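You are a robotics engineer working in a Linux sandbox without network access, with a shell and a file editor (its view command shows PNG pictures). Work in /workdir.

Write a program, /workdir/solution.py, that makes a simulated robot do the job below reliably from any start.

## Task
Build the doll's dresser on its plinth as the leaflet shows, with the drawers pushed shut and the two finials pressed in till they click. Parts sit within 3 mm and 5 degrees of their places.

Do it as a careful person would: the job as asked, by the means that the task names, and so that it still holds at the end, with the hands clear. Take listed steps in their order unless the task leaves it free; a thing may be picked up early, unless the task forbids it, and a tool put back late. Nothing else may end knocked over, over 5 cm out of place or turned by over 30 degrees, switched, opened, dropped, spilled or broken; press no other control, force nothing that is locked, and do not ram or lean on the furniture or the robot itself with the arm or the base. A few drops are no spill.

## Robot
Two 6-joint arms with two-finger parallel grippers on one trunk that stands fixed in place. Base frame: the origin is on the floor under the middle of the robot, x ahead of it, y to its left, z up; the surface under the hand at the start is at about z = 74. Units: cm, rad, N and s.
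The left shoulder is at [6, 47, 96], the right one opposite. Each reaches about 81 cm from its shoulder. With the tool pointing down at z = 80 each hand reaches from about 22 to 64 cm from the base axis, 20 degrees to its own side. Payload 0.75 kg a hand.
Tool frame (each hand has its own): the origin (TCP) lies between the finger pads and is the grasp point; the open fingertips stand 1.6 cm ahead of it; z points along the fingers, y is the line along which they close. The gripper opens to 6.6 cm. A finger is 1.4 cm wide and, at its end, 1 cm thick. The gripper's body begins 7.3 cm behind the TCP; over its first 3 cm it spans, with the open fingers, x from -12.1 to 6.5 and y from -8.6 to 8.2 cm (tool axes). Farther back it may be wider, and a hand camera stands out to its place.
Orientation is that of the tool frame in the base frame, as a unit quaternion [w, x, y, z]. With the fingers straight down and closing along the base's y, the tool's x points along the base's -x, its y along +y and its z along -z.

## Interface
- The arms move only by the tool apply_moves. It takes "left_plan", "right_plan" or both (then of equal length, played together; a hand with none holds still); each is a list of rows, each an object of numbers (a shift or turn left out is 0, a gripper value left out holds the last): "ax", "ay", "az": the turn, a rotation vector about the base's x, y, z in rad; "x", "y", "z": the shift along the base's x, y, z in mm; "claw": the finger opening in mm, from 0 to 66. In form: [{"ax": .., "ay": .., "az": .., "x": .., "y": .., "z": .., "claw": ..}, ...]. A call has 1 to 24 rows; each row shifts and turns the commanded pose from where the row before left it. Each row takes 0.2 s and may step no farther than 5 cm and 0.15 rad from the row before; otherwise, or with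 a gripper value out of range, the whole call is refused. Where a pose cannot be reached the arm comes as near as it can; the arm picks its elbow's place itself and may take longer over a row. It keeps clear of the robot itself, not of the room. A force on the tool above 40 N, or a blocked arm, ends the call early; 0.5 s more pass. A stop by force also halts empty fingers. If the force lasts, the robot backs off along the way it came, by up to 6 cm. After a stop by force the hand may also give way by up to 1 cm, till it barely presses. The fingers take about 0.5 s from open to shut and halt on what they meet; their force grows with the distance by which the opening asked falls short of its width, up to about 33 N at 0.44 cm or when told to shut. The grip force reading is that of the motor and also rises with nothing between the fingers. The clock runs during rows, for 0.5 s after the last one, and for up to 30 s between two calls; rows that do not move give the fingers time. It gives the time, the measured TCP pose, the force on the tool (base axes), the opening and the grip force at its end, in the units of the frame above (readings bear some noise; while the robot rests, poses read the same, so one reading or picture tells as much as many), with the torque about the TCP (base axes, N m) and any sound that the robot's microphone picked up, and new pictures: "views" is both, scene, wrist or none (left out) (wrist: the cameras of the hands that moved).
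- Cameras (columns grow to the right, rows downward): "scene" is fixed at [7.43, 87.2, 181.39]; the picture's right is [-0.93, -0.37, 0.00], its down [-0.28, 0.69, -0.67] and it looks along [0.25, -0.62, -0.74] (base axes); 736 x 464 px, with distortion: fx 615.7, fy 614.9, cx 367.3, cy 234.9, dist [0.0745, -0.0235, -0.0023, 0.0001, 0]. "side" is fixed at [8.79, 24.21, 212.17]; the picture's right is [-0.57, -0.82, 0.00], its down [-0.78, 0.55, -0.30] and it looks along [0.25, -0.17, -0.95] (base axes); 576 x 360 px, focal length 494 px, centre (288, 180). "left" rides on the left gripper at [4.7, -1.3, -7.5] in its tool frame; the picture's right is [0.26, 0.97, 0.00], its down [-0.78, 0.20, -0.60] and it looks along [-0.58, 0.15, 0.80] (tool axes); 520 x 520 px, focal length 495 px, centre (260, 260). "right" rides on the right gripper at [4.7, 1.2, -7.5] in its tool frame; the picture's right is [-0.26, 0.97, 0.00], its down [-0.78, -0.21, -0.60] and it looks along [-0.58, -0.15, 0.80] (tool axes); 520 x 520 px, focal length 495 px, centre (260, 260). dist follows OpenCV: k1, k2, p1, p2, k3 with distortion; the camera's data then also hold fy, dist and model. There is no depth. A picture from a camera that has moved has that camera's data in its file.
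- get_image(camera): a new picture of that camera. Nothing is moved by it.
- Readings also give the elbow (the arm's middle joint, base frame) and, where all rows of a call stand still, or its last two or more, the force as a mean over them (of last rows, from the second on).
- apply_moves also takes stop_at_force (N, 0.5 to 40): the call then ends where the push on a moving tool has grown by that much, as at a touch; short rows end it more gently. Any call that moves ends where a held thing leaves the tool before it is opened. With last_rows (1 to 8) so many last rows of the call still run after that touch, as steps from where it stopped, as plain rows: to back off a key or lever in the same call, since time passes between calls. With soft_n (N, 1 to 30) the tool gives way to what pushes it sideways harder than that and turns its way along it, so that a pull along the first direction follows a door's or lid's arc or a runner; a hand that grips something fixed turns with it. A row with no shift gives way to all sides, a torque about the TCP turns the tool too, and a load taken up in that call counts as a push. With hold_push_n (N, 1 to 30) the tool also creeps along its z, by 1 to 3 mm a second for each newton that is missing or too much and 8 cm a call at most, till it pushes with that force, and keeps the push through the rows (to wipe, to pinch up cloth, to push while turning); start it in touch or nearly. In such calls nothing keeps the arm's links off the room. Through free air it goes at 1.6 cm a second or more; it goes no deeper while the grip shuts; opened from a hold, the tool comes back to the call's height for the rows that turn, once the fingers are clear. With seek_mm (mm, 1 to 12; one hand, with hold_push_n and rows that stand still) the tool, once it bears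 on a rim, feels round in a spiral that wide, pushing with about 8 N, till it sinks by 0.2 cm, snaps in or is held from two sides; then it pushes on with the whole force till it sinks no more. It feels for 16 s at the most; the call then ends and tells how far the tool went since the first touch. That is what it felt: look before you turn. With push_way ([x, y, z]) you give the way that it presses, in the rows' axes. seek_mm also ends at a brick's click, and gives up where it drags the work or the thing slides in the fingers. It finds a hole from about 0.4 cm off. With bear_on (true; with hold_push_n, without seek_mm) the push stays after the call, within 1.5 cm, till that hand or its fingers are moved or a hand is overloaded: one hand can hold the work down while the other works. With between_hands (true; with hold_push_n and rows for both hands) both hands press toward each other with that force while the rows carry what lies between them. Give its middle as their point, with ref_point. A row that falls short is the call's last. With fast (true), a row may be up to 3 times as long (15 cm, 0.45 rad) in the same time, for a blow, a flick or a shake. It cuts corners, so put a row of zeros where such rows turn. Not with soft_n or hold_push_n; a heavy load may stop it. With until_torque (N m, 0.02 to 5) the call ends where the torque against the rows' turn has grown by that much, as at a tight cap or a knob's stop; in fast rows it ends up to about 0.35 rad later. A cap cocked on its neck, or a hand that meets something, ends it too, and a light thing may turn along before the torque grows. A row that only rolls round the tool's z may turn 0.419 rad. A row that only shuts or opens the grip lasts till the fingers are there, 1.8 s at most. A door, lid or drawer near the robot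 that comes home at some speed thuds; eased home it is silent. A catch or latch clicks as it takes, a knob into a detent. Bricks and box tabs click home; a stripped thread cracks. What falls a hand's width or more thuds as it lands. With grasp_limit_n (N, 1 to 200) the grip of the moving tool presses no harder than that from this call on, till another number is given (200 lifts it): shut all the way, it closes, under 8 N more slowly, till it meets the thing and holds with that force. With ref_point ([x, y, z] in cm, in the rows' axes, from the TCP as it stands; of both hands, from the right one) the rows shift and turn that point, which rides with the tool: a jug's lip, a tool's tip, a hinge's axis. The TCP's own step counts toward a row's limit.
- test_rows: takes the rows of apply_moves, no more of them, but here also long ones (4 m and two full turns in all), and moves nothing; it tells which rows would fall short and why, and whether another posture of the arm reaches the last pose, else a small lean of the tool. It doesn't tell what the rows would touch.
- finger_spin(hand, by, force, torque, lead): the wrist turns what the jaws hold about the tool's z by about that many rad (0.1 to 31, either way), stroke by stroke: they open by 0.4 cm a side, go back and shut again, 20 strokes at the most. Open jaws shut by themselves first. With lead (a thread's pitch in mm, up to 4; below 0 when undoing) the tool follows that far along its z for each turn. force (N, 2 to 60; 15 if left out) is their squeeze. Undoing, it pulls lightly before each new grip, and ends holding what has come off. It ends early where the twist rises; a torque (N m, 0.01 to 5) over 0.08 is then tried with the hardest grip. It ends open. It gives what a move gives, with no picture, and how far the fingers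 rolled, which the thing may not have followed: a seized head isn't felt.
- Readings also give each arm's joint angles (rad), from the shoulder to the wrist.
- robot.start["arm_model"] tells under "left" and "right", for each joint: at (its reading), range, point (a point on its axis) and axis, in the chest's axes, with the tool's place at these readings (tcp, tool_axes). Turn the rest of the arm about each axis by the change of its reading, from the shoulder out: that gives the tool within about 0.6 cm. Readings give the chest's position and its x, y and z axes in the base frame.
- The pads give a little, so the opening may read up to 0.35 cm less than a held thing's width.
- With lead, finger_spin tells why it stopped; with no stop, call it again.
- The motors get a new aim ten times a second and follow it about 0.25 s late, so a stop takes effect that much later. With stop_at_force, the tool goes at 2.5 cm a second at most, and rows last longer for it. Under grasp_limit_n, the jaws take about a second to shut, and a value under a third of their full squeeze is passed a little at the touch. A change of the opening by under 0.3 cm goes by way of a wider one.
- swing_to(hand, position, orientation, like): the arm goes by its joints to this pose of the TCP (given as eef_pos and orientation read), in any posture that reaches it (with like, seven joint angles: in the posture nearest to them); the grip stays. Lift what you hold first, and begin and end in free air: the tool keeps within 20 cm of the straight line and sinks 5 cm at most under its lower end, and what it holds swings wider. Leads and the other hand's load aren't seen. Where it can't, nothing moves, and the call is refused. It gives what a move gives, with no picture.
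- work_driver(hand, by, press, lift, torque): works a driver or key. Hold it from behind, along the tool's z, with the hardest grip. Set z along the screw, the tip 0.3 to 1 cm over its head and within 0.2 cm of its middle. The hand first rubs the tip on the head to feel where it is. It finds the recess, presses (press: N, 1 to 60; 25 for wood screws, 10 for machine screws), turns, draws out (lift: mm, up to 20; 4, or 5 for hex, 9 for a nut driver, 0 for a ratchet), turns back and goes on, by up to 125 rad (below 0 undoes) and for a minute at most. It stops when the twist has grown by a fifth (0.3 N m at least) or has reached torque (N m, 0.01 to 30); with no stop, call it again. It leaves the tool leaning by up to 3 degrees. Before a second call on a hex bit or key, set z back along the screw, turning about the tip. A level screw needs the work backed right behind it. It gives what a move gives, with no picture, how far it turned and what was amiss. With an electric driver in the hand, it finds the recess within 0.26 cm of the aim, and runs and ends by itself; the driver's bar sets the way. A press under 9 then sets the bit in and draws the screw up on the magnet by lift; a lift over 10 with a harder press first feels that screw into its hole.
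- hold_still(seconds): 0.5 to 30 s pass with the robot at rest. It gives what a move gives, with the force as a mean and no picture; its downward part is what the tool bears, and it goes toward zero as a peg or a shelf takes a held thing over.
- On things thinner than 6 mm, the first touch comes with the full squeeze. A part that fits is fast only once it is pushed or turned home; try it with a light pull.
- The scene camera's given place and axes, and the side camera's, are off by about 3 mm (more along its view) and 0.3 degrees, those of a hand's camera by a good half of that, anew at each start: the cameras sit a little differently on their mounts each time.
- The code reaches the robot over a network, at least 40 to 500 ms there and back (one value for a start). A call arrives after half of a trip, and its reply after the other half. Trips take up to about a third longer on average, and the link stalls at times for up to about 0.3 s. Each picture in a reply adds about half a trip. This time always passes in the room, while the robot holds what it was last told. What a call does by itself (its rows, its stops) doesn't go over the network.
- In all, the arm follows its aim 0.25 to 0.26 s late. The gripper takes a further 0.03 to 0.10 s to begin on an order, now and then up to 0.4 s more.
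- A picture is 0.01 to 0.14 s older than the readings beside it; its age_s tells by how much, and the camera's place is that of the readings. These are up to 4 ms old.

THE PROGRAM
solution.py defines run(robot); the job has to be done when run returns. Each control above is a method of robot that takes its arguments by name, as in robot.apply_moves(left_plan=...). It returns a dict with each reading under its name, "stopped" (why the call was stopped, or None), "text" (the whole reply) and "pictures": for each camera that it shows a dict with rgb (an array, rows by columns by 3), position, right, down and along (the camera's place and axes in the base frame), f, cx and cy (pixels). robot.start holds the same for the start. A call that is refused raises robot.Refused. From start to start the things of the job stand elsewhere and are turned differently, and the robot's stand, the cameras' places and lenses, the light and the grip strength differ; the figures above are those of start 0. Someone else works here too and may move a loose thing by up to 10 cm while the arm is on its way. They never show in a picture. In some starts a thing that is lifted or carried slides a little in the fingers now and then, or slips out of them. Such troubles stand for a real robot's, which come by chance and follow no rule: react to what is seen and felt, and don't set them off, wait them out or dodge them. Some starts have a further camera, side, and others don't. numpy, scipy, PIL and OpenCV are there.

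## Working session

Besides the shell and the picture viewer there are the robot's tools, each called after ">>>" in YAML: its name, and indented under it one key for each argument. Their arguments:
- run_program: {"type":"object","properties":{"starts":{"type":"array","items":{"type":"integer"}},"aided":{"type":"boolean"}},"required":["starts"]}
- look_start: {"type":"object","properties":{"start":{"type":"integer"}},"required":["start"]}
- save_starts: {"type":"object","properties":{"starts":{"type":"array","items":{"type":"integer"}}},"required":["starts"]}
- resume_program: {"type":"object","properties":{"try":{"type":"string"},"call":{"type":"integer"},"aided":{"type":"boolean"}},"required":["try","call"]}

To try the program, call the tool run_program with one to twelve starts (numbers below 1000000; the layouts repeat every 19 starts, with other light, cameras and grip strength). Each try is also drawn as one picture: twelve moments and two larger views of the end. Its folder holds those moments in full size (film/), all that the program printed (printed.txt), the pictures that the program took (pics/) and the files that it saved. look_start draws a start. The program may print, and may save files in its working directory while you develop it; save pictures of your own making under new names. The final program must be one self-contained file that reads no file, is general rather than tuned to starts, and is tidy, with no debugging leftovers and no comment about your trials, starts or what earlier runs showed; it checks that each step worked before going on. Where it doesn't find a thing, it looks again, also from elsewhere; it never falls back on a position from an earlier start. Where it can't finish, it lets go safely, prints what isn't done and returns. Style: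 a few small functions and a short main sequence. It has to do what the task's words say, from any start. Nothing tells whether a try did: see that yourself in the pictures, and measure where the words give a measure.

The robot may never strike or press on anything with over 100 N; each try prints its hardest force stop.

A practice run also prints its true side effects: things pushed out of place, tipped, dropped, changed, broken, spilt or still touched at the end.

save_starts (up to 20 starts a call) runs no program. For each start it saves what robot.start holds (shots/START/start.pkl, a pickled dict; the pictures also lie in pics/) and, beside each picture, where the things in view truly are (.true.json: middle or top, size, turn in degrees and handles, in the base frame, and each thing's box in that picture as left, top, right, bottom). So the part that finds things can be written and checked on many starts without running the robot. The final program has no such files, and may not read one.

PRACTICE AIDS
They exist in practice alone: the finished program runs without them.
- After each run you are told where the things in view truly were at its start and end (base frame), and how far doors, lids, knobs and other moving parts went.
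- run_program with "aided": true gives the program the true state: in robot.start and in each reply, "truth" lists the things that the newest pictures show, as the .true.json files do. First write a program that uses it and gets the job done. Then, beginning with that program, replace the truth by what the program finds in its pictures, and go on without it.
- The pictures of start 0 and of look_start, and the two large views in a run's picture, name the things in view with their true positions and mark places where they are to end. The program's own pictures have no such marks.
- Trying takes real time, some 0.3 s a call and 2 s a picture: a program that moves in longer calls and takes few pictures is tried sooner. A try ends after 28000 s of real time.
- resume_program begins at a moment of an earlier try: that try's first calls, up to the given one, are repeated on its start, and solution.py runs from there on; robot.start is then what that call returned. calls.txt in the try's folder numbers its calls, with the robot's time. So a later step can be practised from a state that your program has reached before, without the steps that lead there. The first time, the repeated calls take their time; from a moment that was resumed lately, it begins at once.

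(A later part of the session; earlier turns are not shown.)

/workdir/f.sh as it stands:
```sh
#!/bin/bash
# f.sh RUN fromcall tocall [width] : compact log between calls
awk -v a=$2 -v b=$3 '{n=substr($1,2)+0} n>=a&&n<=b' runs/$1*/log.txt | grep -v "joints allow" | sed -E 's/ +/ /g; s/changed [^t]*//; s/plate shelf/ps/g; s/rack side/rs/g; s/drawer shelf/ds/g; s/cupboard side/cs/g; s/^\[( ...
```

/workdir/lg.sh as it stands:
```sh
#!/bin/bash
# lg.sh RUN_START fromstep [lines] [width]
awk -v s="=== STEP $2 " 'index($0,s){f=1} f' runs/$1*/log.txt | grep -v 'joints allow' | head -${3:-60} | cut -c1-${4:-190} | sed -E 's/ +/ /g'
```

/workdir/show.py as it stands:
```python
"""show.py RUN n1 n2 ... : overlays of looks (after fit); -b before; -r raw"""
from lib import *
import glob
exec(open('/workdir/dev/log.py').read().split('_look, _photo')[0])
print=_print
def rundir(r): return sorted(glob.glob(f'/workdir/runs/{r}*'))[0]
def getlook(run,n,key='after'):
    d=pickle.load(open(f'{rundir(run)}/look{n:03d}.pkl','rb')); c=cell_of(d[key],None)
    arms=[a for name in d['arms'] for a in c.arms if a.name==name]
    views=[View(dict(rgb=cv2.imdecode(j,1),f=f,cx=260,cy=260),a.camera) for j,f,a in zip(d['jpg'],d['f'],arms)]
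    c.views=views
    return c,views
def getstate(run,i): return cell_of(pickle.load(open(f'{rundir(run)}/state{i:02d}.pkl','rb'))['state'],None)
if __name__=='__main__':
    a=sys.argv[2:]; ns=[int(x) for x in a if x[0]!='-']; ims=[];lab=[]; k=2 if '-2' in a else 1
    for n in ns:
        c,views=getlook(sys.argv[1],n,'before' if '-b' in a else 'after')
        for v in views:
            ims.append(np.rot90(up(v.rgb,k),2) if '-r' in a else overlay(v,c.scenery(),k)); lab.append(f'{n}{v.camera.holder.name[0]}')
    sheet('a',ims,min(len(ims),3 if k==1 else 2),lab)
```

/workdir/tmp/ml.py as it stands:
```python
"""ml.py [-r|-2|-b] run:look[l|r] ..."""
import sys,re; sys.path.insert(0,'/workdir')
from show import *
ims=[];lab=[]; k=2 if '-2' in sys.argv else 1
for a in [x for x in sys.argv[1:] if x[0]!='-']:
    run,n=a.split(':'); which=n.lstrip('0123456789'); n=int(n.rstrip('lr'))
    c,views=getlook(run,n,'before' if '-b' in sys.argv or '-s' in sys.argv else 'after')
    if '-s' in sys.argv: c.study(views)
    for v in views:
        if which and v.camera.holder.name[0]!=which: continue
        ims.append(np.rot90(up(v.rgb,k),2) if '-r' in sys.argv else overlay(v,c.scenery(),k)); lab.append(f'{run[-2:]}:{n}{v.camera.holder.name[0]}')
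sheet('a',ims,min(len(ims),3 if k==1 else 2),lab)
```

View /workdir/tmp/a.png

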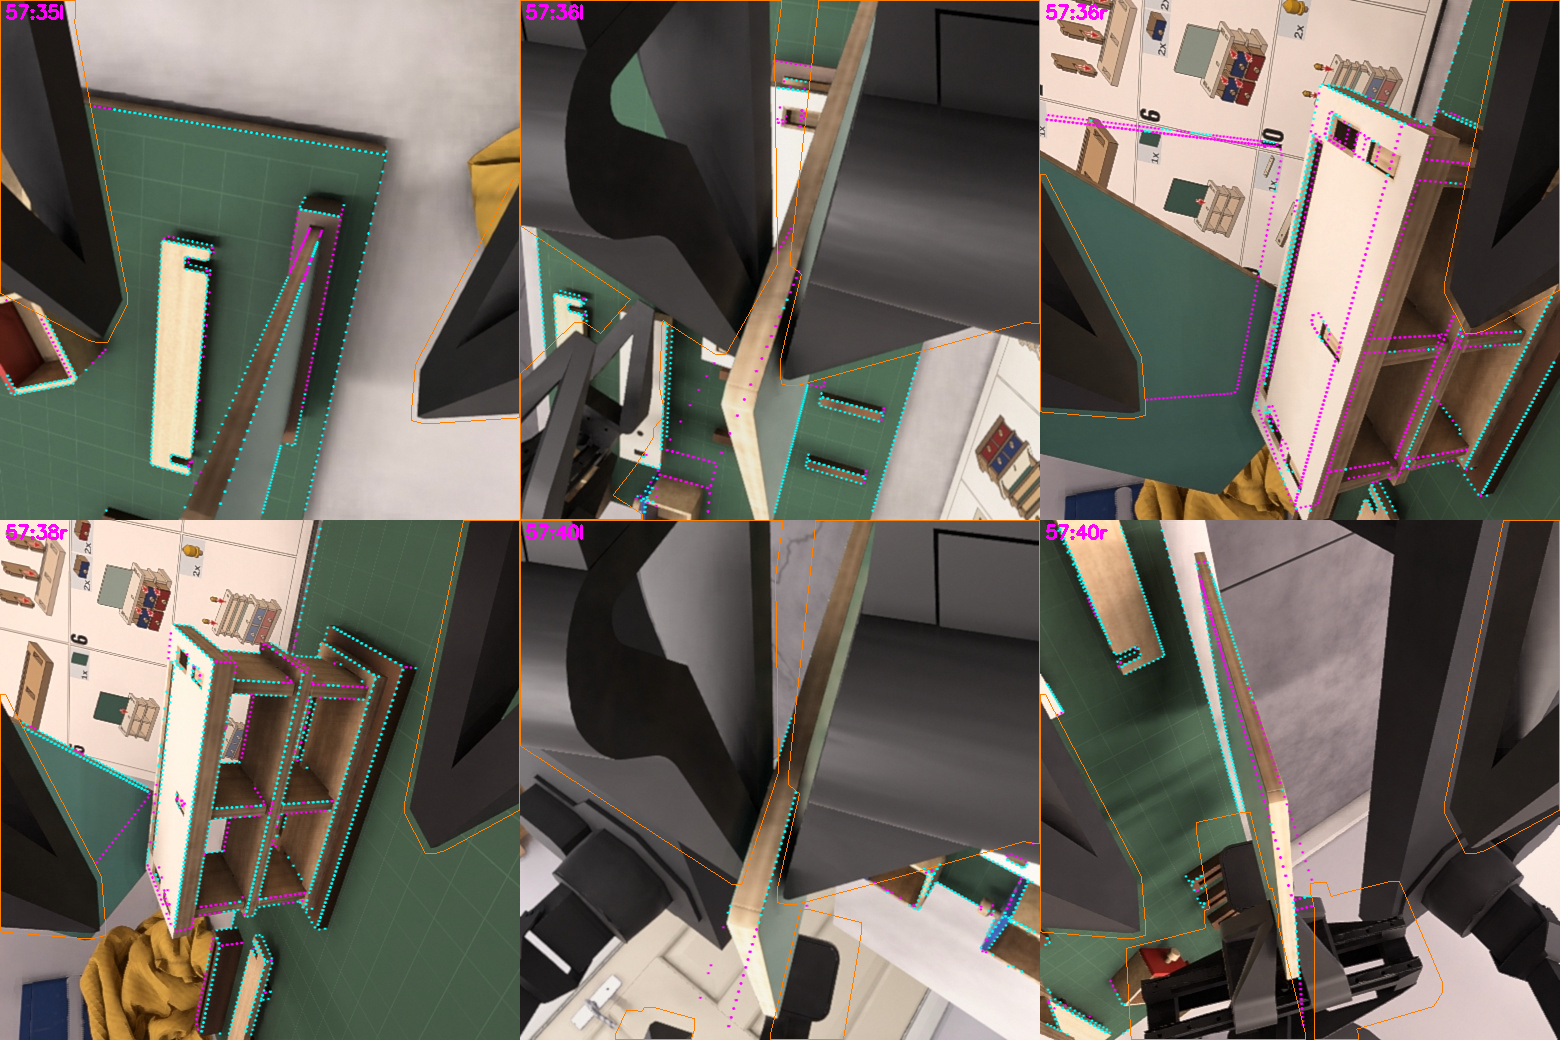

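```bash
cd /workdir; ./lg.sh 022_start73 0 30 190 | sed -n '1,2p;14,30p'; ./lg.sh 022_start73 3 70 190
```

```text
[1 0s] === STEP 0 cupboard side
[1 0s] look_down_on -7 22
[14 49s] r move -12.4 +3.2 -2.8 miss -0.2 +0.1 +0.8|+0.3 -0.1 +0.1 F [9.6, 13.6, -5.0] open 6.6/0.1 
[15 49s] look5 r +0.3 -0.0 +0.0|+0.0 +0.1 +0.0 all 471/490
[15 49s] cupboard side 174/180 at [-16.38 12.49 4.6 ] [-0.1 -0. 0. ] changed +0.0 -0.1 +0.0|-0.0 -0.0 -0.1 true-est +0.8 +0.1 -0.0 yaw 0 tilt 0
[16 52s] r move -0.2 +16.1 -12.6 miss -0.1 +0.5 +0.5|+0.1 -0.4 +0.4 F [-9.8, -13.5, 3.3] open 5.53/0.1 
[17 54s] r move +0.1 +11.6 -9.3 miss -1.3 -0.1 +0.2|-0.1 +0.2 -0.2 F [-8.7, -12.1, 4.5] open 5.53/0.0 
[19 59s] r move -0.0 -0.0 +33.1 miss -0.4 +0.1 -0.3|-0.0 -0.2 +0.4 F [-0.9, -0.1, -6.6] open 4.39/32.1 
[19 59s] fit_in cupboard side to [-0.35 -6.2 4.9 ]
[24 71s] look6 l +0.4 +0.5 -0.4|+0.0 -0.0 +0.2 r +0.6 +1.2 +0.1|+0.0 -0.1 +0.1 all 898/1017
[24 71s] cupboard side 229/290 togo 1.84 off -1.8 -0.2 +18.5|+1.0 +0.3 +0.2 changed -0.6 -1.9 +0.5|+0.1 +1.0 -0.1 true-est +0.3 +0.2 -0.5 yaw 0 tilt 1
[24 71s] pass_gate 0.9
[25 75s] r move +1.7 +0.5 -5.7 miss +0.1 +0.8 +2.0|-0.1 -0.4 +0.2 F [-11.2, -6.7, 3.2] open 4.39/31.7 
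[26 77s] r move -0.1 -0.8 -2.0 miss -1.1 -0.6 -3.2|+0.1 +0.6 -0.1 F [-14.2, -8.6, 2.7] open 4.39/32.6 
[27 79s] r move +1.1 +0.6 +3.2 miss +3.3 +1.7 +6.4|+0.6 -0.9 -0.3 F [1.7, 1.6, 3.6] open 4.39/32.6 
[27 79s] MISHAP in pass_gate the right arm does not get there
[27 79s] MISHAP in fit_in the right arm does not get there
[27 79s] PRINT Trying again: the right arm does not get there.
[27 79s] recover 
[92 194s] === STEP 3 drawer shelf
[92 194s] take drawer shelf at [ -3.5 -18.2 1.1] right w4.5 at [ 0. -2.1 0. ] z[ 0. 0.81 -0.59] cam[ 0. -0.6 -0.8]
[94 201s] look20 r +0.5 -3.3 -3.4|-0.0 +0.0 +0.1 all 400/478
[94 201s] drawer shelf 197/237 at [ -3.57 -18.15 1.11] [ 0.1 -0. -0.1] changed -0.7 +0.5 +0.1|+0.1 -0.0 -0.1 true-est -0.3 -0.5 -0.1 yaw 0 tilt 0
[95 204s] r move -0.9 +20.6 -8.8 miss -0.9 -0.2 -0.4|-0.1 +0.3 +0.0 F [-9.3, -4.0, 4.8] open 5.5/0.0 
[96 206s] r move +0.9 +12.3 -8.4 miss +0.4 +1.0 -0.0|+0.1 -0.2 -0.1 F [-8.8, -3.0, 5.7] open 5.5/0.0 
[98 211s] r move -0.0 +0.0 +26.8 miss +0.4 +0.1 +0.4|-0.1 -0.1 +0.4 F [8.9, 2.7, -8.0] open 4.41/32.6 
[98 211s] hand_over 
[100 220s] !! apply_moves stopped in row 12 (right hand): the held thing left the tool; the commanded pose is now the measured one ['stopped in row 12 (right hand): the held thing left th
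[100 220s] MISHAP in travel the right arm stopped: stopped in row 12 (right hand): the held thing left the tool; the commanded pose is now the measured one
[100 220s] MISHAP in hand_over the right arm stopped: stopped in row 12 (right hand): the held thing left the tool; the commanded pose is now the measured one
[100 220s] PRINT Trying again: the right arm stopped: stopped in row 12 (right hand): the held thing left the tool; the commanded pose is now the measured one.
[100 220s] recover 
[100 220s] look_down_on -7 22
[102 223s] look21 l +0.5 +0.2 +0.1|+0.1 -0.2 +0.1 all 510/524
[102 223s] search ['drawer shelf'] -> []
[102 223s] look_down_on -7 -24
[105 235s] look22 r +1.6 +4.6 +5.8|+0.4 -0.2 -0.2 all 723/897
[105 235s] search ['drawer shelf'] -> ['drawer shelf [-10.22 -16.54 0.28] [ 0. -0. 14.] true-est -9.8 -5.6 +18.2 yaw 11 tilt 0']
[105 235s] take drawer shelf at [-10.22 -16.54 0.28] left w4.5 at [0. 3.1 0.5] z[ 0. -0.59 -0.81] cam[ 0. 0.8 -0.6]
[107 244s] look23 l -0.7 +0.6 -1.0|-0.1 +0.1 +0.1 all 282/602 MISSED cornice 97/294 MISSED drawer shelf 12/126
[107 244s] drawer shelf 12/126 at [-10.24 -16.5 0.28] [ 0.2 -0.1 11.9] changed -0.2 +0.4 -0.0|+0.1 +0.1 -1.8 true-est -9.6 -6.0 +18.2 yaw 11 tilt 0
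[107 244s] search ['drawer shelf'] -> ['drawer shelf [-12.05 -15.42 0.28] [-0. -0. 11.] true-est +8.5 -16.8 +18.2 yaw 11 tilt 0']
[107 244s] MISHAP in take the drawer shelf is not where it was
[107 244s] PRINT Trying again: the drawer shelf is not where it was.
[107 244s] recover 
[110 259s] take drawer shelf at [-12.05 -15.42 0.28] right w4.5 at [ 0. -3.1 0.5] z[ 0. 0.59 -0.81] cam[ 0. -0.8 -0.6]
[113 266s] look24 r -0.2 -4.2 -2.9|-0.5 +0.2 +0.2 all 288/601 MISSED cornice 52/244
[113 266s] drawer shelf 38/75 at [-11.66 -14.98 0.28] [-0.2 -0.1 11.5] changed +3.9 +4.4 +0.0|-0.2 -0.1 +0.0 true-est +4.6 -21.2 +18.2 yaw 11 tilt 0
[114 269s] r move +4.5 +9.0 +2.5 miss -0.1 +0.5 -0.5|-0.2 -0.3 +0.1 F [-8.9, -5.4, 2.7] open 6.6/0.1 
[115 269s] look25 r +0.2 -0.4 +0.1|+0.0 +0.1 -0.0 all 280/596 MISSED cornice 40/239
[115 269s] drawer shelf 41/86 at [-11.84 -14.99 0.28] [-0.2 -0.1 11.7] changed -1.8 -0.1 +0.0|+0.0 +0.0 +0.2 true-est +6.4 -21.1 +18.2 yaw 11 tilt 0
[116 273s] r move -4.0 +11.2 -15.8 miss -1.0 +0.6 -0.4|-0.1 -0.2 -0.1 F [-6.5, -4.2, 3.7] open 5.48/0.1 
[117 275s] r move -0.8 +8.0 -11.8 miss +2.6 +0.3 +5.4|+0.5 -0.0 -0.4 F [-5.4, -5.1, 9.0] open 5.49/0.2 
[117 275s] MISHAP in take the right arm does not get its fingers round the drawer shelf
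[117 275s] PRINT Trying again: the right arm does not get its fingers round the drawer shelf.
[117 275s] recover 
[121 281s] r move +1.3 -7.0 +9.7 miss +0.6 +0.6 -0.3|+0.1 +0.1 +0.2 F [9.0, 5.5, -6.7] open 6.5/0.1 
[122 283s] r move +2.6 -13.4 +18.5 miss +0.5 +0.6 +0.3|+0.2 -0.0 +0.1 F [8.7, 5.0, -5.8] open 6.5/0.1 
[124 289s] take drawer shelf at [-11.84 -14.99 0.28] right w4.5 at [ 0. -3.1 0.4] z[ 0. 0.5 -0.87] cam[0. 0.9 0.5]
[126 295s] look26 r +3.5 +4.9 +2.9|+0.7 -0.6 -0.4 all 239/463
[126 295s] drawer shelf 36/101 at [-11.4 -15.23 0.28] [-0. 0. 11.3] changed +4.4 -2.4 -0.0|+0.2 +0.1 -0.4 true-est +2.0 -18.7 +18.2 yaw 11 tilt 0
[126 295s] search ['drawer shelf'] -> []
[126 295s] MISHAP in take the drawer shelf is not where it was
[126 295s] PRINT Trying again: the drawer shelf is not where it was.
[126 295s] stand_clear 
[126 295s] recover 
[130 309s] PRINT Not done: drawer shelf, worktop, back panel, red drawer, red drawer, blue drawer, blue drawer, rack side, rack side, plate shelf, plate shelf, cornice, finial, finial.
[130 309s] real 495 cpu 65
```

```bash
cd /workdir; for s in 60 72 63 61; do echo "#### $s"; grep -n "PRINT\|search\|REFOUND\|=== STEP\|!! " runs/022_start$s/log.txt | grep -B1 -A6 "PRINT" | grep -v "^--" | cut -d: -f2- | cut -c1-230; done
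```

```text
#### 60
[350 898s]    !! apply_moves stopped in row 10 (left hand): the held thing left the tool; the commanded pose is now the measured one ['stopped in row 10 (left hand): the held thing left the tool; the commanded pose is now the meas
[354 914s] PRINT Trying again: the blue drawer has slipped out of the fingers.
[356 920s]      search ['blue drawer'] -> []
[358 929s]      search ['blue drawer'] -> ['blue drawer [-17.41  -6.35   1.53] [-0. -0. 66.] true-est +0.1 +0.5 -0.3 yaw 66 tilt 0']
[394 1023s] === STEP 9 blue drawer
[446 1164s] === STEP 10 rack side
[482 1242s] === STEP 11 rack side
[506 1302s] === STEP 12 plate shelf
[713 1956s]    !! apply_moves None ['heard: snap'] 
[725 1990s] PRINT The dresser is built.
#### 72
[405 1102s]      search ['blue drawer'] -> ['blue drawer [-12.21  -5.69   1.53] [-0.  0. 61.] true-est +0.1 -0.1 -0.3 yaw 61 tilt 0']
[405 1102s] PRINT Trying again: the blue drawer is not where it was.
[442 1196s] === STEP 10 rack side
[479 1286s] === STEP 11 rack side
[513 1358s] === STEP 12 plate shelf
[590 1578s] === STEP 13 plate shelf
[598 1608s]    !! apply_moves stopped in row 11 (left hand): the held thing left the tool; the commanded pose is now the measured one ['stopped in row 11 (left hand): the held thing left the tool; the commanded pose is now the mea
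[598 1608s] PRINT Trying again: the left arm stopped: stopped in row 11 (left hand): the held thing left the tool; the commanded pose is now the measured one.
[601 1613s]      search ['plate shelf'] -> ['plate shelf [ 0.99 21.86  1.11] [-0. -0. -0.] true-est +0.1 +0.4 -0.1 yaw 0 tilt 0']
[667 1839s] === STEP 14 cornice
[692 1914s] === STEP 15 finial
[736 2123s]    !! apply_moves None ['heard: snap'] 
[741 2130s] === STEP 16 finial
[761 2185s]    !! apply_moves None ['heard: snap'] 
[773 2219s] PRINT The dresser is built.
#### 63
[77 193s] === STEP 3 drawer shelf
[102 267s] PRINT Trying again: the left arm does not get there.
[168 447s] === STEP 4 worktop
[210 570s] === STEP 5 back panel
[217 598s] PRINT Trying again: the fingers closed to 1.24 cm on the back panel.
[228 625s]    !! apply_moves stopped in row 8 (left hand): the held thing left the tool; the commanded pose is now the measured one ['stopped in row 8 (left hand): the held thing left the tool; the commanded pose is now the measur
[228 625s] PRINT Trying again: the left arm stopped: stopped in row 8 (left hand): the held thing left the tool; the commanded pose is now the measured one.
[238 651s] PRINT Trying again: the left arm cannot go straight there.
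[303 819s] === STEP 6 red drawer
[331 920s]      REFOUND red drawer 85/357 -> 248/321 by -2.8 -0.7 +6.6|-0.3 -18.7 -1.3 true-est +3.9 +0.4 +1.7 yaw 0 tilt 19
[331 920s] PRINT Trying again: the red drawer has shifted in the fingers.
[363 1000s] === STEP 7 red drawer
[420 1163s] === STEP 8 blue drawer
[487 1360s] === STEP 9 blue drawer
[542 1535s] === STEP 10 rack side
[599 1695s] === STEP 11 rack side
[622 1753s] === STEP 12 plate shelf
[758 2170s] === STEP 14 cornice
[848 2379s] PRINT Traceback (most recent call last):
#### 61
[317 671s]      search ['blue drawer'] -> ['blue drawer [-11.5   -5.98   1.52] [-1.  1. 60.] true-est -0.0 -0.2 -0.2 yaw 60 tilt 0']
[317 671s] PRINT Trying again: the blue drawer is not where it was.
[353 753s] === STEP 9 blue drawer
[404 880s] === STEP 10 rack side
[430 933s] === STEP 11 rack side
[451 973s] === STEP 12 plate shelf
[494 1092s]      REFOUND rack side 50/86 -> 71/84 by +1.2 +0.5 +1.2|-0.9 +2.2 -0.2 true-est -1.5 -1.1 +1.6 yaw 0 tilt 3
[509 1116s] === STEP 13 plate shelf
[666 1512s]    !! apply_moves None ['heard: snap'] 
[679 1545s] PRINT The dresser is built.
```

```bash
cd /workdir; ./f.sh 022_start63 210 245 200; echo ....; ./f.sh 022_start63 765 848 170 | grep -v "move\|mate" | head -50
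```

```text
210 look38 l -0.1 +0.1 -0.1|-0.0 -0.0 -0.0 r +0.0 -0.0 +0.1|+0.1 +0.0 -0.0 all 1502/1599
210 worktop 1008/1025 togo 0.05 off +0.1 -0.3 +0.5|+0.1 -0.4 -0.1 T -0.1 +0.3 -0.5 yaw 0 tilt 0
210 === STEP 5 back panel
210 take back panel at [ 6.77 25.52 8.5 ] left w0.5 at [ 0. -3.8 6.8] z[ 0.1 -0.8 -0.59] cam[-0.1 0.6 -0.8]
214 look39 l -1.6 +1.4 -0.8|-0.0 +0.2 -0.1 all 314/337
214 back panel 124/126 at [ 6.81 25.51 8.5 ] [ 0.1 -0.1 0.3] T -0.1 -0.1 +0.0 yaw 0 tilt 0
215 l move +2.9 -16.4 -12.7 miss -0.4 +0.9 +1.0|+0.1 +0.0 -0.1 o 2.5/0.0 
216 l move +2.1 -12.9 -9.8 miss -0.6 -1.0 -4.0|-0.2 +0.2 +0.2 o 2.5/0.0 
217 MISHAP in take the fingers closed to 1.24 cm on the back panel
217 PRINT Trying again: the fingers closed to 1.24 cm on the back panel.
217 recover 
219 l move -1.3 +9.6 +7.0 miss -0.2 +0.9 +0.1|-0.0 -0.3 +0.0 o 2.22/0.1 
220 l move -2.6 +18.5 +13.4 miss +1.6 +1.2 -0.1|-0.1 -0.6 +0.2 o 2.22/0.1 
220 take back panel at [ 6.81 25.51 8.5 ] left w0.5 at [ 0. -3.8 6.8] z[ 0.1 -0.8 -0.59] cam[-0.1 0.6 -0.8]
222 look40 l +0.5 +0.1 +0.1|+0.1 +0.1 -0.0 all 300/325
222 back panel 126/137 at [ 6.63 25.51 8.49] [-0.1 -1.8 -0.2] T -0.3 -0.1 +0.1 yaw 0 tilt 2
223 l move -4.2 -16.0 -11.3 miss -1.0 -0.6 +2.7|-0.3 -0.2 +0.1 o 3.28/0.0 
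224 l move +1.0 +0.6 -2.7 miss -2.3 -1.1 -5.7|+0.1 +0.6 -0.1 o 2.58/0.0 
225 l move +2.3 +1.1 +5.7 miss -0.1 -1.0 -0.2|-0.2 +0.1 -0.1 o 2.58/0.0 
226 l move +1.9 -11.1 -8.5 miss -0.3 +1.0 -1.2|-0.3 +0.5 -0.0 o 2.58/0.1 
228 !! apply_moves stopped in row 8 (left hand): the held thing left the tool
228 PRINT Trying again: the left arm stopped: stopped in row 8 (left hand): the held thing left the tool
228 recover 
231 look41 l -0.3 -0.2 -0.2|-0.1 -0.0 -0.0 r +0.0 +0.0 +0.0|+0.0 +0.0 +0.0 all 213/251
231 back panel 29/37 at [ 6.43 25.62 9.57] [ 0.3 -2.6 -0.2] T +0.7 -1.2 -10.7 yaw 0 tilt 3
231 fit_in back panel to [2.23 0. 8.9 ]
238 look42 l -1.5 -0.9 -0.9|-0.1 +0.4 -0.1 r +1.0 +0.1 +0.4|+0.2 +0.1 -0.1 all 678/837
238 back panel 93/136 togo 10.07 off -4.8 -5.0 +100.7|-1.5 +1.2 +4.8 T +0.5 -0.0 -9.7 yaw 7 tilt 2
238 pass_gate 9
238 MISHAP in pass_gate the left arm cannot go straight there
238 MISHAP in fit_in the left arm cannot go straight there
238 PRINT Trying again: the left arm cannot go straight there.
238 recover 
242 look43 l +0.0 +0.0 +0.0|+0.0 +0.0 +0.0 r +0.0 +0.0 +0.0|+0.0 +0.0 +0.0 all 20/24
242 back panel 20/24 togo 10.00 off -5.3 -5.7 +100.0|-1.6 +1.4 +4.9 T +0.9 +0.7 -9.0 yaw 6 tilt 2
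242 hand_over 
....
765 look126 l -0.7 +0.8 -3.0|+0.2 +0.3 +0.1 all 284/306
765 cornice 284/306 at [-10.95 -18.22 1.31] [-0.2 0.1 0.1] T +0.5 +0.2 -0.1 yaw 0 tilt 0
770 fit_in cornice to [ 0.8 0. 17.9]
777 look127 l -0.3 -0.1 +0.3|+0.1 -0.0 +0.2 r +0.3 -0.4 +0.7|-0.1 +0.3 -0.1 all 753/879
777 cornice 303/330 togo 2.30 off -1.5 +1.6 +17.4|-5.4 -0.8 +0.8 T +0.5 +0.4 -0.4 yaw 1 tilt 6
777 pass_gate 0.9
785 look128 l +0.1 +0.8 -0.4|+0.2 -0.1 -0.0 r +0.1 +0.2 +0.1|+0.0 +0.0 -0.0 all 728/884
785 cornice 259/307 togo 0.97 off -2.2 +1.1 +9.7|+0.0 -0.2 +0.6 T +0.2 -0.1 -0.7 yaw 1 tilt 0
788 look129 l -0.3 -0.1 +0.1|+0.0 +0.1 -0.0 r +0.0 +0.0 -0.0|+0.0 +0.0 +0.0 all 758/914 MISSED back panel 12/44
788 cornice 301/333 togo 1.10 off -4.5 +2.1 +10.6|+0.4 +0.4 +1.6 T +0.5 +0.9 -0.6 yaw 2 tilt 1
796 look130 l +0.1 -0.1 -0.2|-0.0 +0.1 +0.2 r -0.2 +0.1 -0.1|-0.1 +0.0 +0.0 all 698/849 MISSED ps 15/72
796 cornice 276/315 togo 0.96 off -1.9 -1.8 +9.5|+0.1 -0.0 +0.6 T +0.9 +0.8 -0.5 yaw 0 tilt 0
799 look131 l +0.0 +0.2 +0.2|+0.0 -0.0 -0.0 r +0.0 -0.1 -0.0|-0.0 +0.0 +0.0 all 787/929
799 cornice 313/337 togo 1.11 off -3.3 -0.5 +10.4|+0.6 +0.4 +0.4 T +0.3 +0.5 -1.4 yaw 0 tilt 1
807 look132 l +0.1 +0.0 -0.0|+0.0 +0.0 +0.0 r -0.0 +0.1 +0.2|+0.0 -0.0 +0.0 all 719/839
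807 cornice 293/321 togo 0.96 off -2.0 +1.0 +9.6|-0.0 +0.0 +0.1 T +0.0 -0.0 -0.6 yaw 0 tilt 0
810 look133 l -0.2 +0.2 +0.1|+0.0 +0.0 -0.0 r +0.1 -0.1 -0.1|-0.0 +0.0 -0.0 all 814/948
810 cornice 305/334 togo 0.99 off -3.8 +1.4 +9.9|+0.0 +0.7 +0.1 T +0.8 +0.6 -0.9 yaw 0 tilt 1
817 look134 l -0.1 -0.2 +0.1|-0.0 +0.0 -0.0 r -0.1 +0.1 +0.1|-0.0 -0.0 +0.0 all 725/838
817 cornice 288/315 togo 0.97 off -0.8 -1.1 +9.4|-0.3 -0.4 +0.4 T +0.8 +0.1 -1.4 yaw 0 tilt 0
820 look135 l -0.1 +0.2 -0.2|+0.1 -0.0 -0.0 r +0.2 -0.1 +0.1|-0.0 -0.0 -0.0 all 734/863
820 cornice 305/333 togo 1.05 off -0.5 +0.5 +10.2|+0.3 -0.3 +0.7 T +0.5 +0.5 -1.2 yaw 1 tilt 0
828 look136 l +0.4 -0.1 +0.0|-0.0 -0.1 +0.0 r -0.0 +0.0 +0.1|-0.0 -0.0 +0.0 all 727/859
828 cornice 296/322 togo 0.98 off -1.8 +0.0 +9.8|+0.0 +0.1 +0.2 T +0.8 -0.0 -0.8 yaw 0 tilt 0
831 look137 l -0.2 +0.2 +0.2|+0.0 +0.1 +0.0 r +0.1 -0.1 -0.2|+0.0 +0.0 -0.0 all 784/923
831 cornice 303/331 togo 1.02 off -3.3 +0.5 +10.0|+0.1 +0.5 +0.5 T +0.3 +0.5 -1.0 yaw 0 tilt 1
839 look138 l -0.0 +0.0 -0.0|-0.0 +0.0 +0.0 r +0.0 -0.1 +0.0|-0.0 +0.0 +0.0 all 750/854
839 cornice 293/320 togo 0.78 off -0.9 +0.3 +7.7|+0.0 -0.0 -0.1 T +0.9 +0.7 -0.7 yaw 0 tilt 0
842 look139 l +0.2 -0.3 -0.1|-0.0 -0.0 +0.0 r -0.0 -0.0 +0.1|-0.0 -0.0 +0.0 all 724/834
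842 cornice 296/323 togo 0.14 off -0.4 -0.4 +1.3|-0.1 -0.0 -0.3 T +0.4 +0.4 -1.3 yaw -1 tilt 0
843 let_go 
846 seat 
848 look140 l -0.4 -0.2 +0.5|+0.1 -0.1 -0.1 r +0.1 -0.0 +0.1|-0.0 +0.0 -0.0 all 865/978
848 cornice 432/453 togo 0.12 off +0.2 -0.9 +1.2|+0.0 -0.2 -0.2 T +0.8 +0.9 -1.2 yaw 0 tilt 0
848 PRINT Traceback (most recent call last):
848 real 4297 cpu 300
```

```bash
cd /workdir; grep -n "STEP 13" runs/022_start64/log.txt; awk '/STEP 16/{f=1} f' runs/022_start64/log.txt | sed -n '24,62p' | sed 's/  */ /g' | cut -c1-200
```

```text
505:[519 1180s] === STEP 13 plate shelf
634:[657 1519s] === STEP 13 plate shelf
[649 1505s] r move -1.5 -8.4 +8.4 miss -2.0 +1.3 -0.4|+0.2 +0.3 +0.1 F [18.1, 13.3, 0.5] open 2.41/0.1 
[650 1507s] r move -2.8 -16.2 +16.1 miss -0.1 +1.1 -1.0|+0.2 +0.0 +0.2 F [16.6, 11.4, 0.7] open 2.41/0.1 
[650 1507s] seat 
[652 1507s] look108 l +0.2 +0.3 -0.5|+0.0 +0.1 +0.0 r +0.1 +0.4 +2.3|+0.3 -0.2 -0.1 all 805/893
[652 1507s] finial 49/56 togo -0.02 off +0.2 -0.1 +0.3|+0.0 +0.1 +0.0 changed +0.2 -0.1 +2.7|+0.0 +0.1 +0.0 true-est +0.8 +80.1 +0.1 yaw -20 tilt 0
[652 1507s] inspect 
[652 1507s] view_dresser 
[657 1519s] look109 l -0.3 -0.1 -0.4|-0.1 -0.1 -0.1 r -0.1 -0.3 -0.2|-0.1 +0.1 -0.1 all 1729/1992
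[657 1519s] finial 31/33 togo -0.01 off +0.0 -0.3 +0.2|+0.2 +0.0 +0.0 changed -0.1 -0.2 -0.1|+0.2 -0.1 +0.0 true-est +1.0 +80.3 +0.2 yaw -20 tilt 0
[657 1519s] REFOUND plate shelf 120/201 -> 177/248 by -6.6 +1.5 +1.5|-0.0 +0.5 -0.1 true-est +6.3 -1.0 -1.3 yaw -1 tilt 0
[657 1519s] === STEP 13 plate shelf
[657 1519s] seat 
[659 1519s] look110 l +0.1 +0.1 -0.1|-0.0 -0.0 +0.0 r -0.2 -0.1 -0.1|-0.0 +0.0 +0.0 all 1717/1965
[659 1519s] plate shelf 138/211 togo 0.50 off -5.4 +0.3 +0.1|+0.2 +0.1 -0.0 changed +2.0 -0.7 -0.7|+0.0 +0.3 +0.2 true-est +4.4 -0.3 -0.6 yaw -1 tilt 0
[659 1519s] press plate shelf 0.0
[664 1534s] look111 l +0.5 +0.1 -0.0|+0.0 +0.0 +0.1 r +0.3 -0.1 -0.6|+0.0 +0.1 +0.1 all 1038/1175
[664 1534s] plate shelf 134/172 togo 0.68 off -6.8 +1.4 +0.3|+0.1 +0.6 -0.1 changed -1.4 +1.0 +0.2|-0.0 +0.5 -0.1 true-est +5.8 -1.4 -0.8 yaw -1 tilt 0
[665 1538s] r move +17.3 +0.0 -1.3 miss +0.2 -0.0 +0.4|+0.1 -0.2 -0.4 F [-8.1, -12.2, 4.0] open 0.0/25.6 
[666 1540s] r move +14.1 -2.0 -0.9 miss -1.4 +1.4 +0.9|+0.1 -0.2 -0.3 F [-8.9, -11.7, 5.5] open 0.0/26.1 
[667 1541s] r move -10.0 -0.0 +0.0 miss +0.9 +0.0 -0.8|-0.3 +0.1 -0.2 F [8.2, 12.7, -6.0] open 0.0/26.0 
[668 1543s] r move -22.8 -0.8 +0.0 miss +0.5 +1.2 -1.1|-0.5 -0.2 -0.5 F [6.2, 10.8, -7.4] open 3.49/0.1 
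[670 1543s] look112 l -0.1 -0.0 +0.1|+0.0 -0.0 -0.0 r -0.1 -0.2 -0.0|-0.0 -0.0 -0.1 all 1071/1210
[670 1543s] plate shelf 126/153 togo 0.38 off -3.8 +1.1 -0.2|+0.3 +0.3 -0.0 changed -3.8 +1.1 -0.2|+0.3 +0.3 -0.0 true-est +3.8 -1.1 -0.3 yaw 0 tilt 0
[670 1543s] press plate shelf 0.4
[674 1547s] look113 l +0.1 +0.2 -0.2|+0.0 +0.0 +0.1 r -0.0 +0.1 -0.1|-0.0 +0.0 +0.0 all 1040/1184
[674 1547s] plate shelf 115/140 togo 0.58 off -5.7 +2.0 -0.0|+0.2 +0.8 -0.1 changed -1.9 +1.0 +0.2|-0.1 +0.5 -0.1 true-est +5.7 -2.0 -0.5 yaw 0 tilt 0
[675 1550s] r move +17.6 +1.4 +1.6 miss +0.4 +1.0 +2.0|+0.1 -0.1 +0.0 F [-5.9, -9.6, 4.2] open 0.0/25.5 
[676 1553s] r move -0.4 -1.0 -2.0 miss +0.7 +1.3 +1.5|-0.0 -0.3 +0.1 F [-8.3, -12.5, 4.8] open 0.0/26.4 
[677 1555s] r move -0.7 -1.3 -1.5 miss -0.4 -1.2 +2.1|+0.1 -0.0 -0.3 F [-7.8, -12.4, 4.0] open 0.0/25.9 
[678 1557s] r move +0.4 +1.2 -2.1 miss -0.5 +0.6 +0.1|+0.0 -0.1 +0.2 F [-8.3, -12.0, 4.0] open 0.0/26.4 
[679 1559s] r move +13.7 -3.3 -0.3 miss +1.1 -0.9 +1.4|+0.2 +0.0 -0.0 F [-8.9, -13.0, 4.8] open 0.0/25.7 push 0.4
[680 1561s] r move -10.0 -0.0 -0.0 miss +1.4 -0.7 +0.0|-0.3 +0.1 -0.2 F [8.2, 13.7, -6.5] open 0.0/26.2 
[681 1562s] r move -24.7 +2.2 -1.3 miss +1.4 -0.5 -0.5|-0.2 +0.2 -0.5 F [6.6, 13.3, -7.8] open 3.47/0.1 
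[683 1562s] look114 l -0.1 -0.1 +0.2|-0.0 +0.0 -0.0 r -0.2 +0.1 -0.3|-0.1 -0.0 +0.0 all 1034/1160
[683 1562s] plate shelf 130/149 togo 0.44 off -4.4 +0.9 -0.0|+0.0 +0.4 -0.0 changed -4.4 +0.9 -0.0|+0.0 +0.4 -0.0 true-est +4.4 -0.9 -0.5 yaw 0 tilt 0
[683 1562s] press plate shelf 0.8
[687 1567s] look115 l +0.0 +0.0 +0.1|-0.0 +0.0 +0.0 r +0.2 -0.0 +0.3|+0.1 -0.0 -0.0 all 1007/1135
[687 1567s] plate shelf 131/158 togo 0.64 off -6.3 +2.0 +0.2|+0.2 +0.9 -0.1 changed -1.9 +1.0 +0.3|+0.1 +0.5 -0.1 true-est +6.3 -2.0 -0.7 yaw 0 tilt 0
[688 1570s] r move +17.4 +0.6 -2.5 miss -0.8 +0.5 -0.3|-0.2 -0.1 +0.3 F [-7.3, -13.0, 4.4] open 0.0/25.8 
```

```bash
cd /workdir; python3 tmp/ml.py -2 022_start64:112
```

```text
(no output)
```

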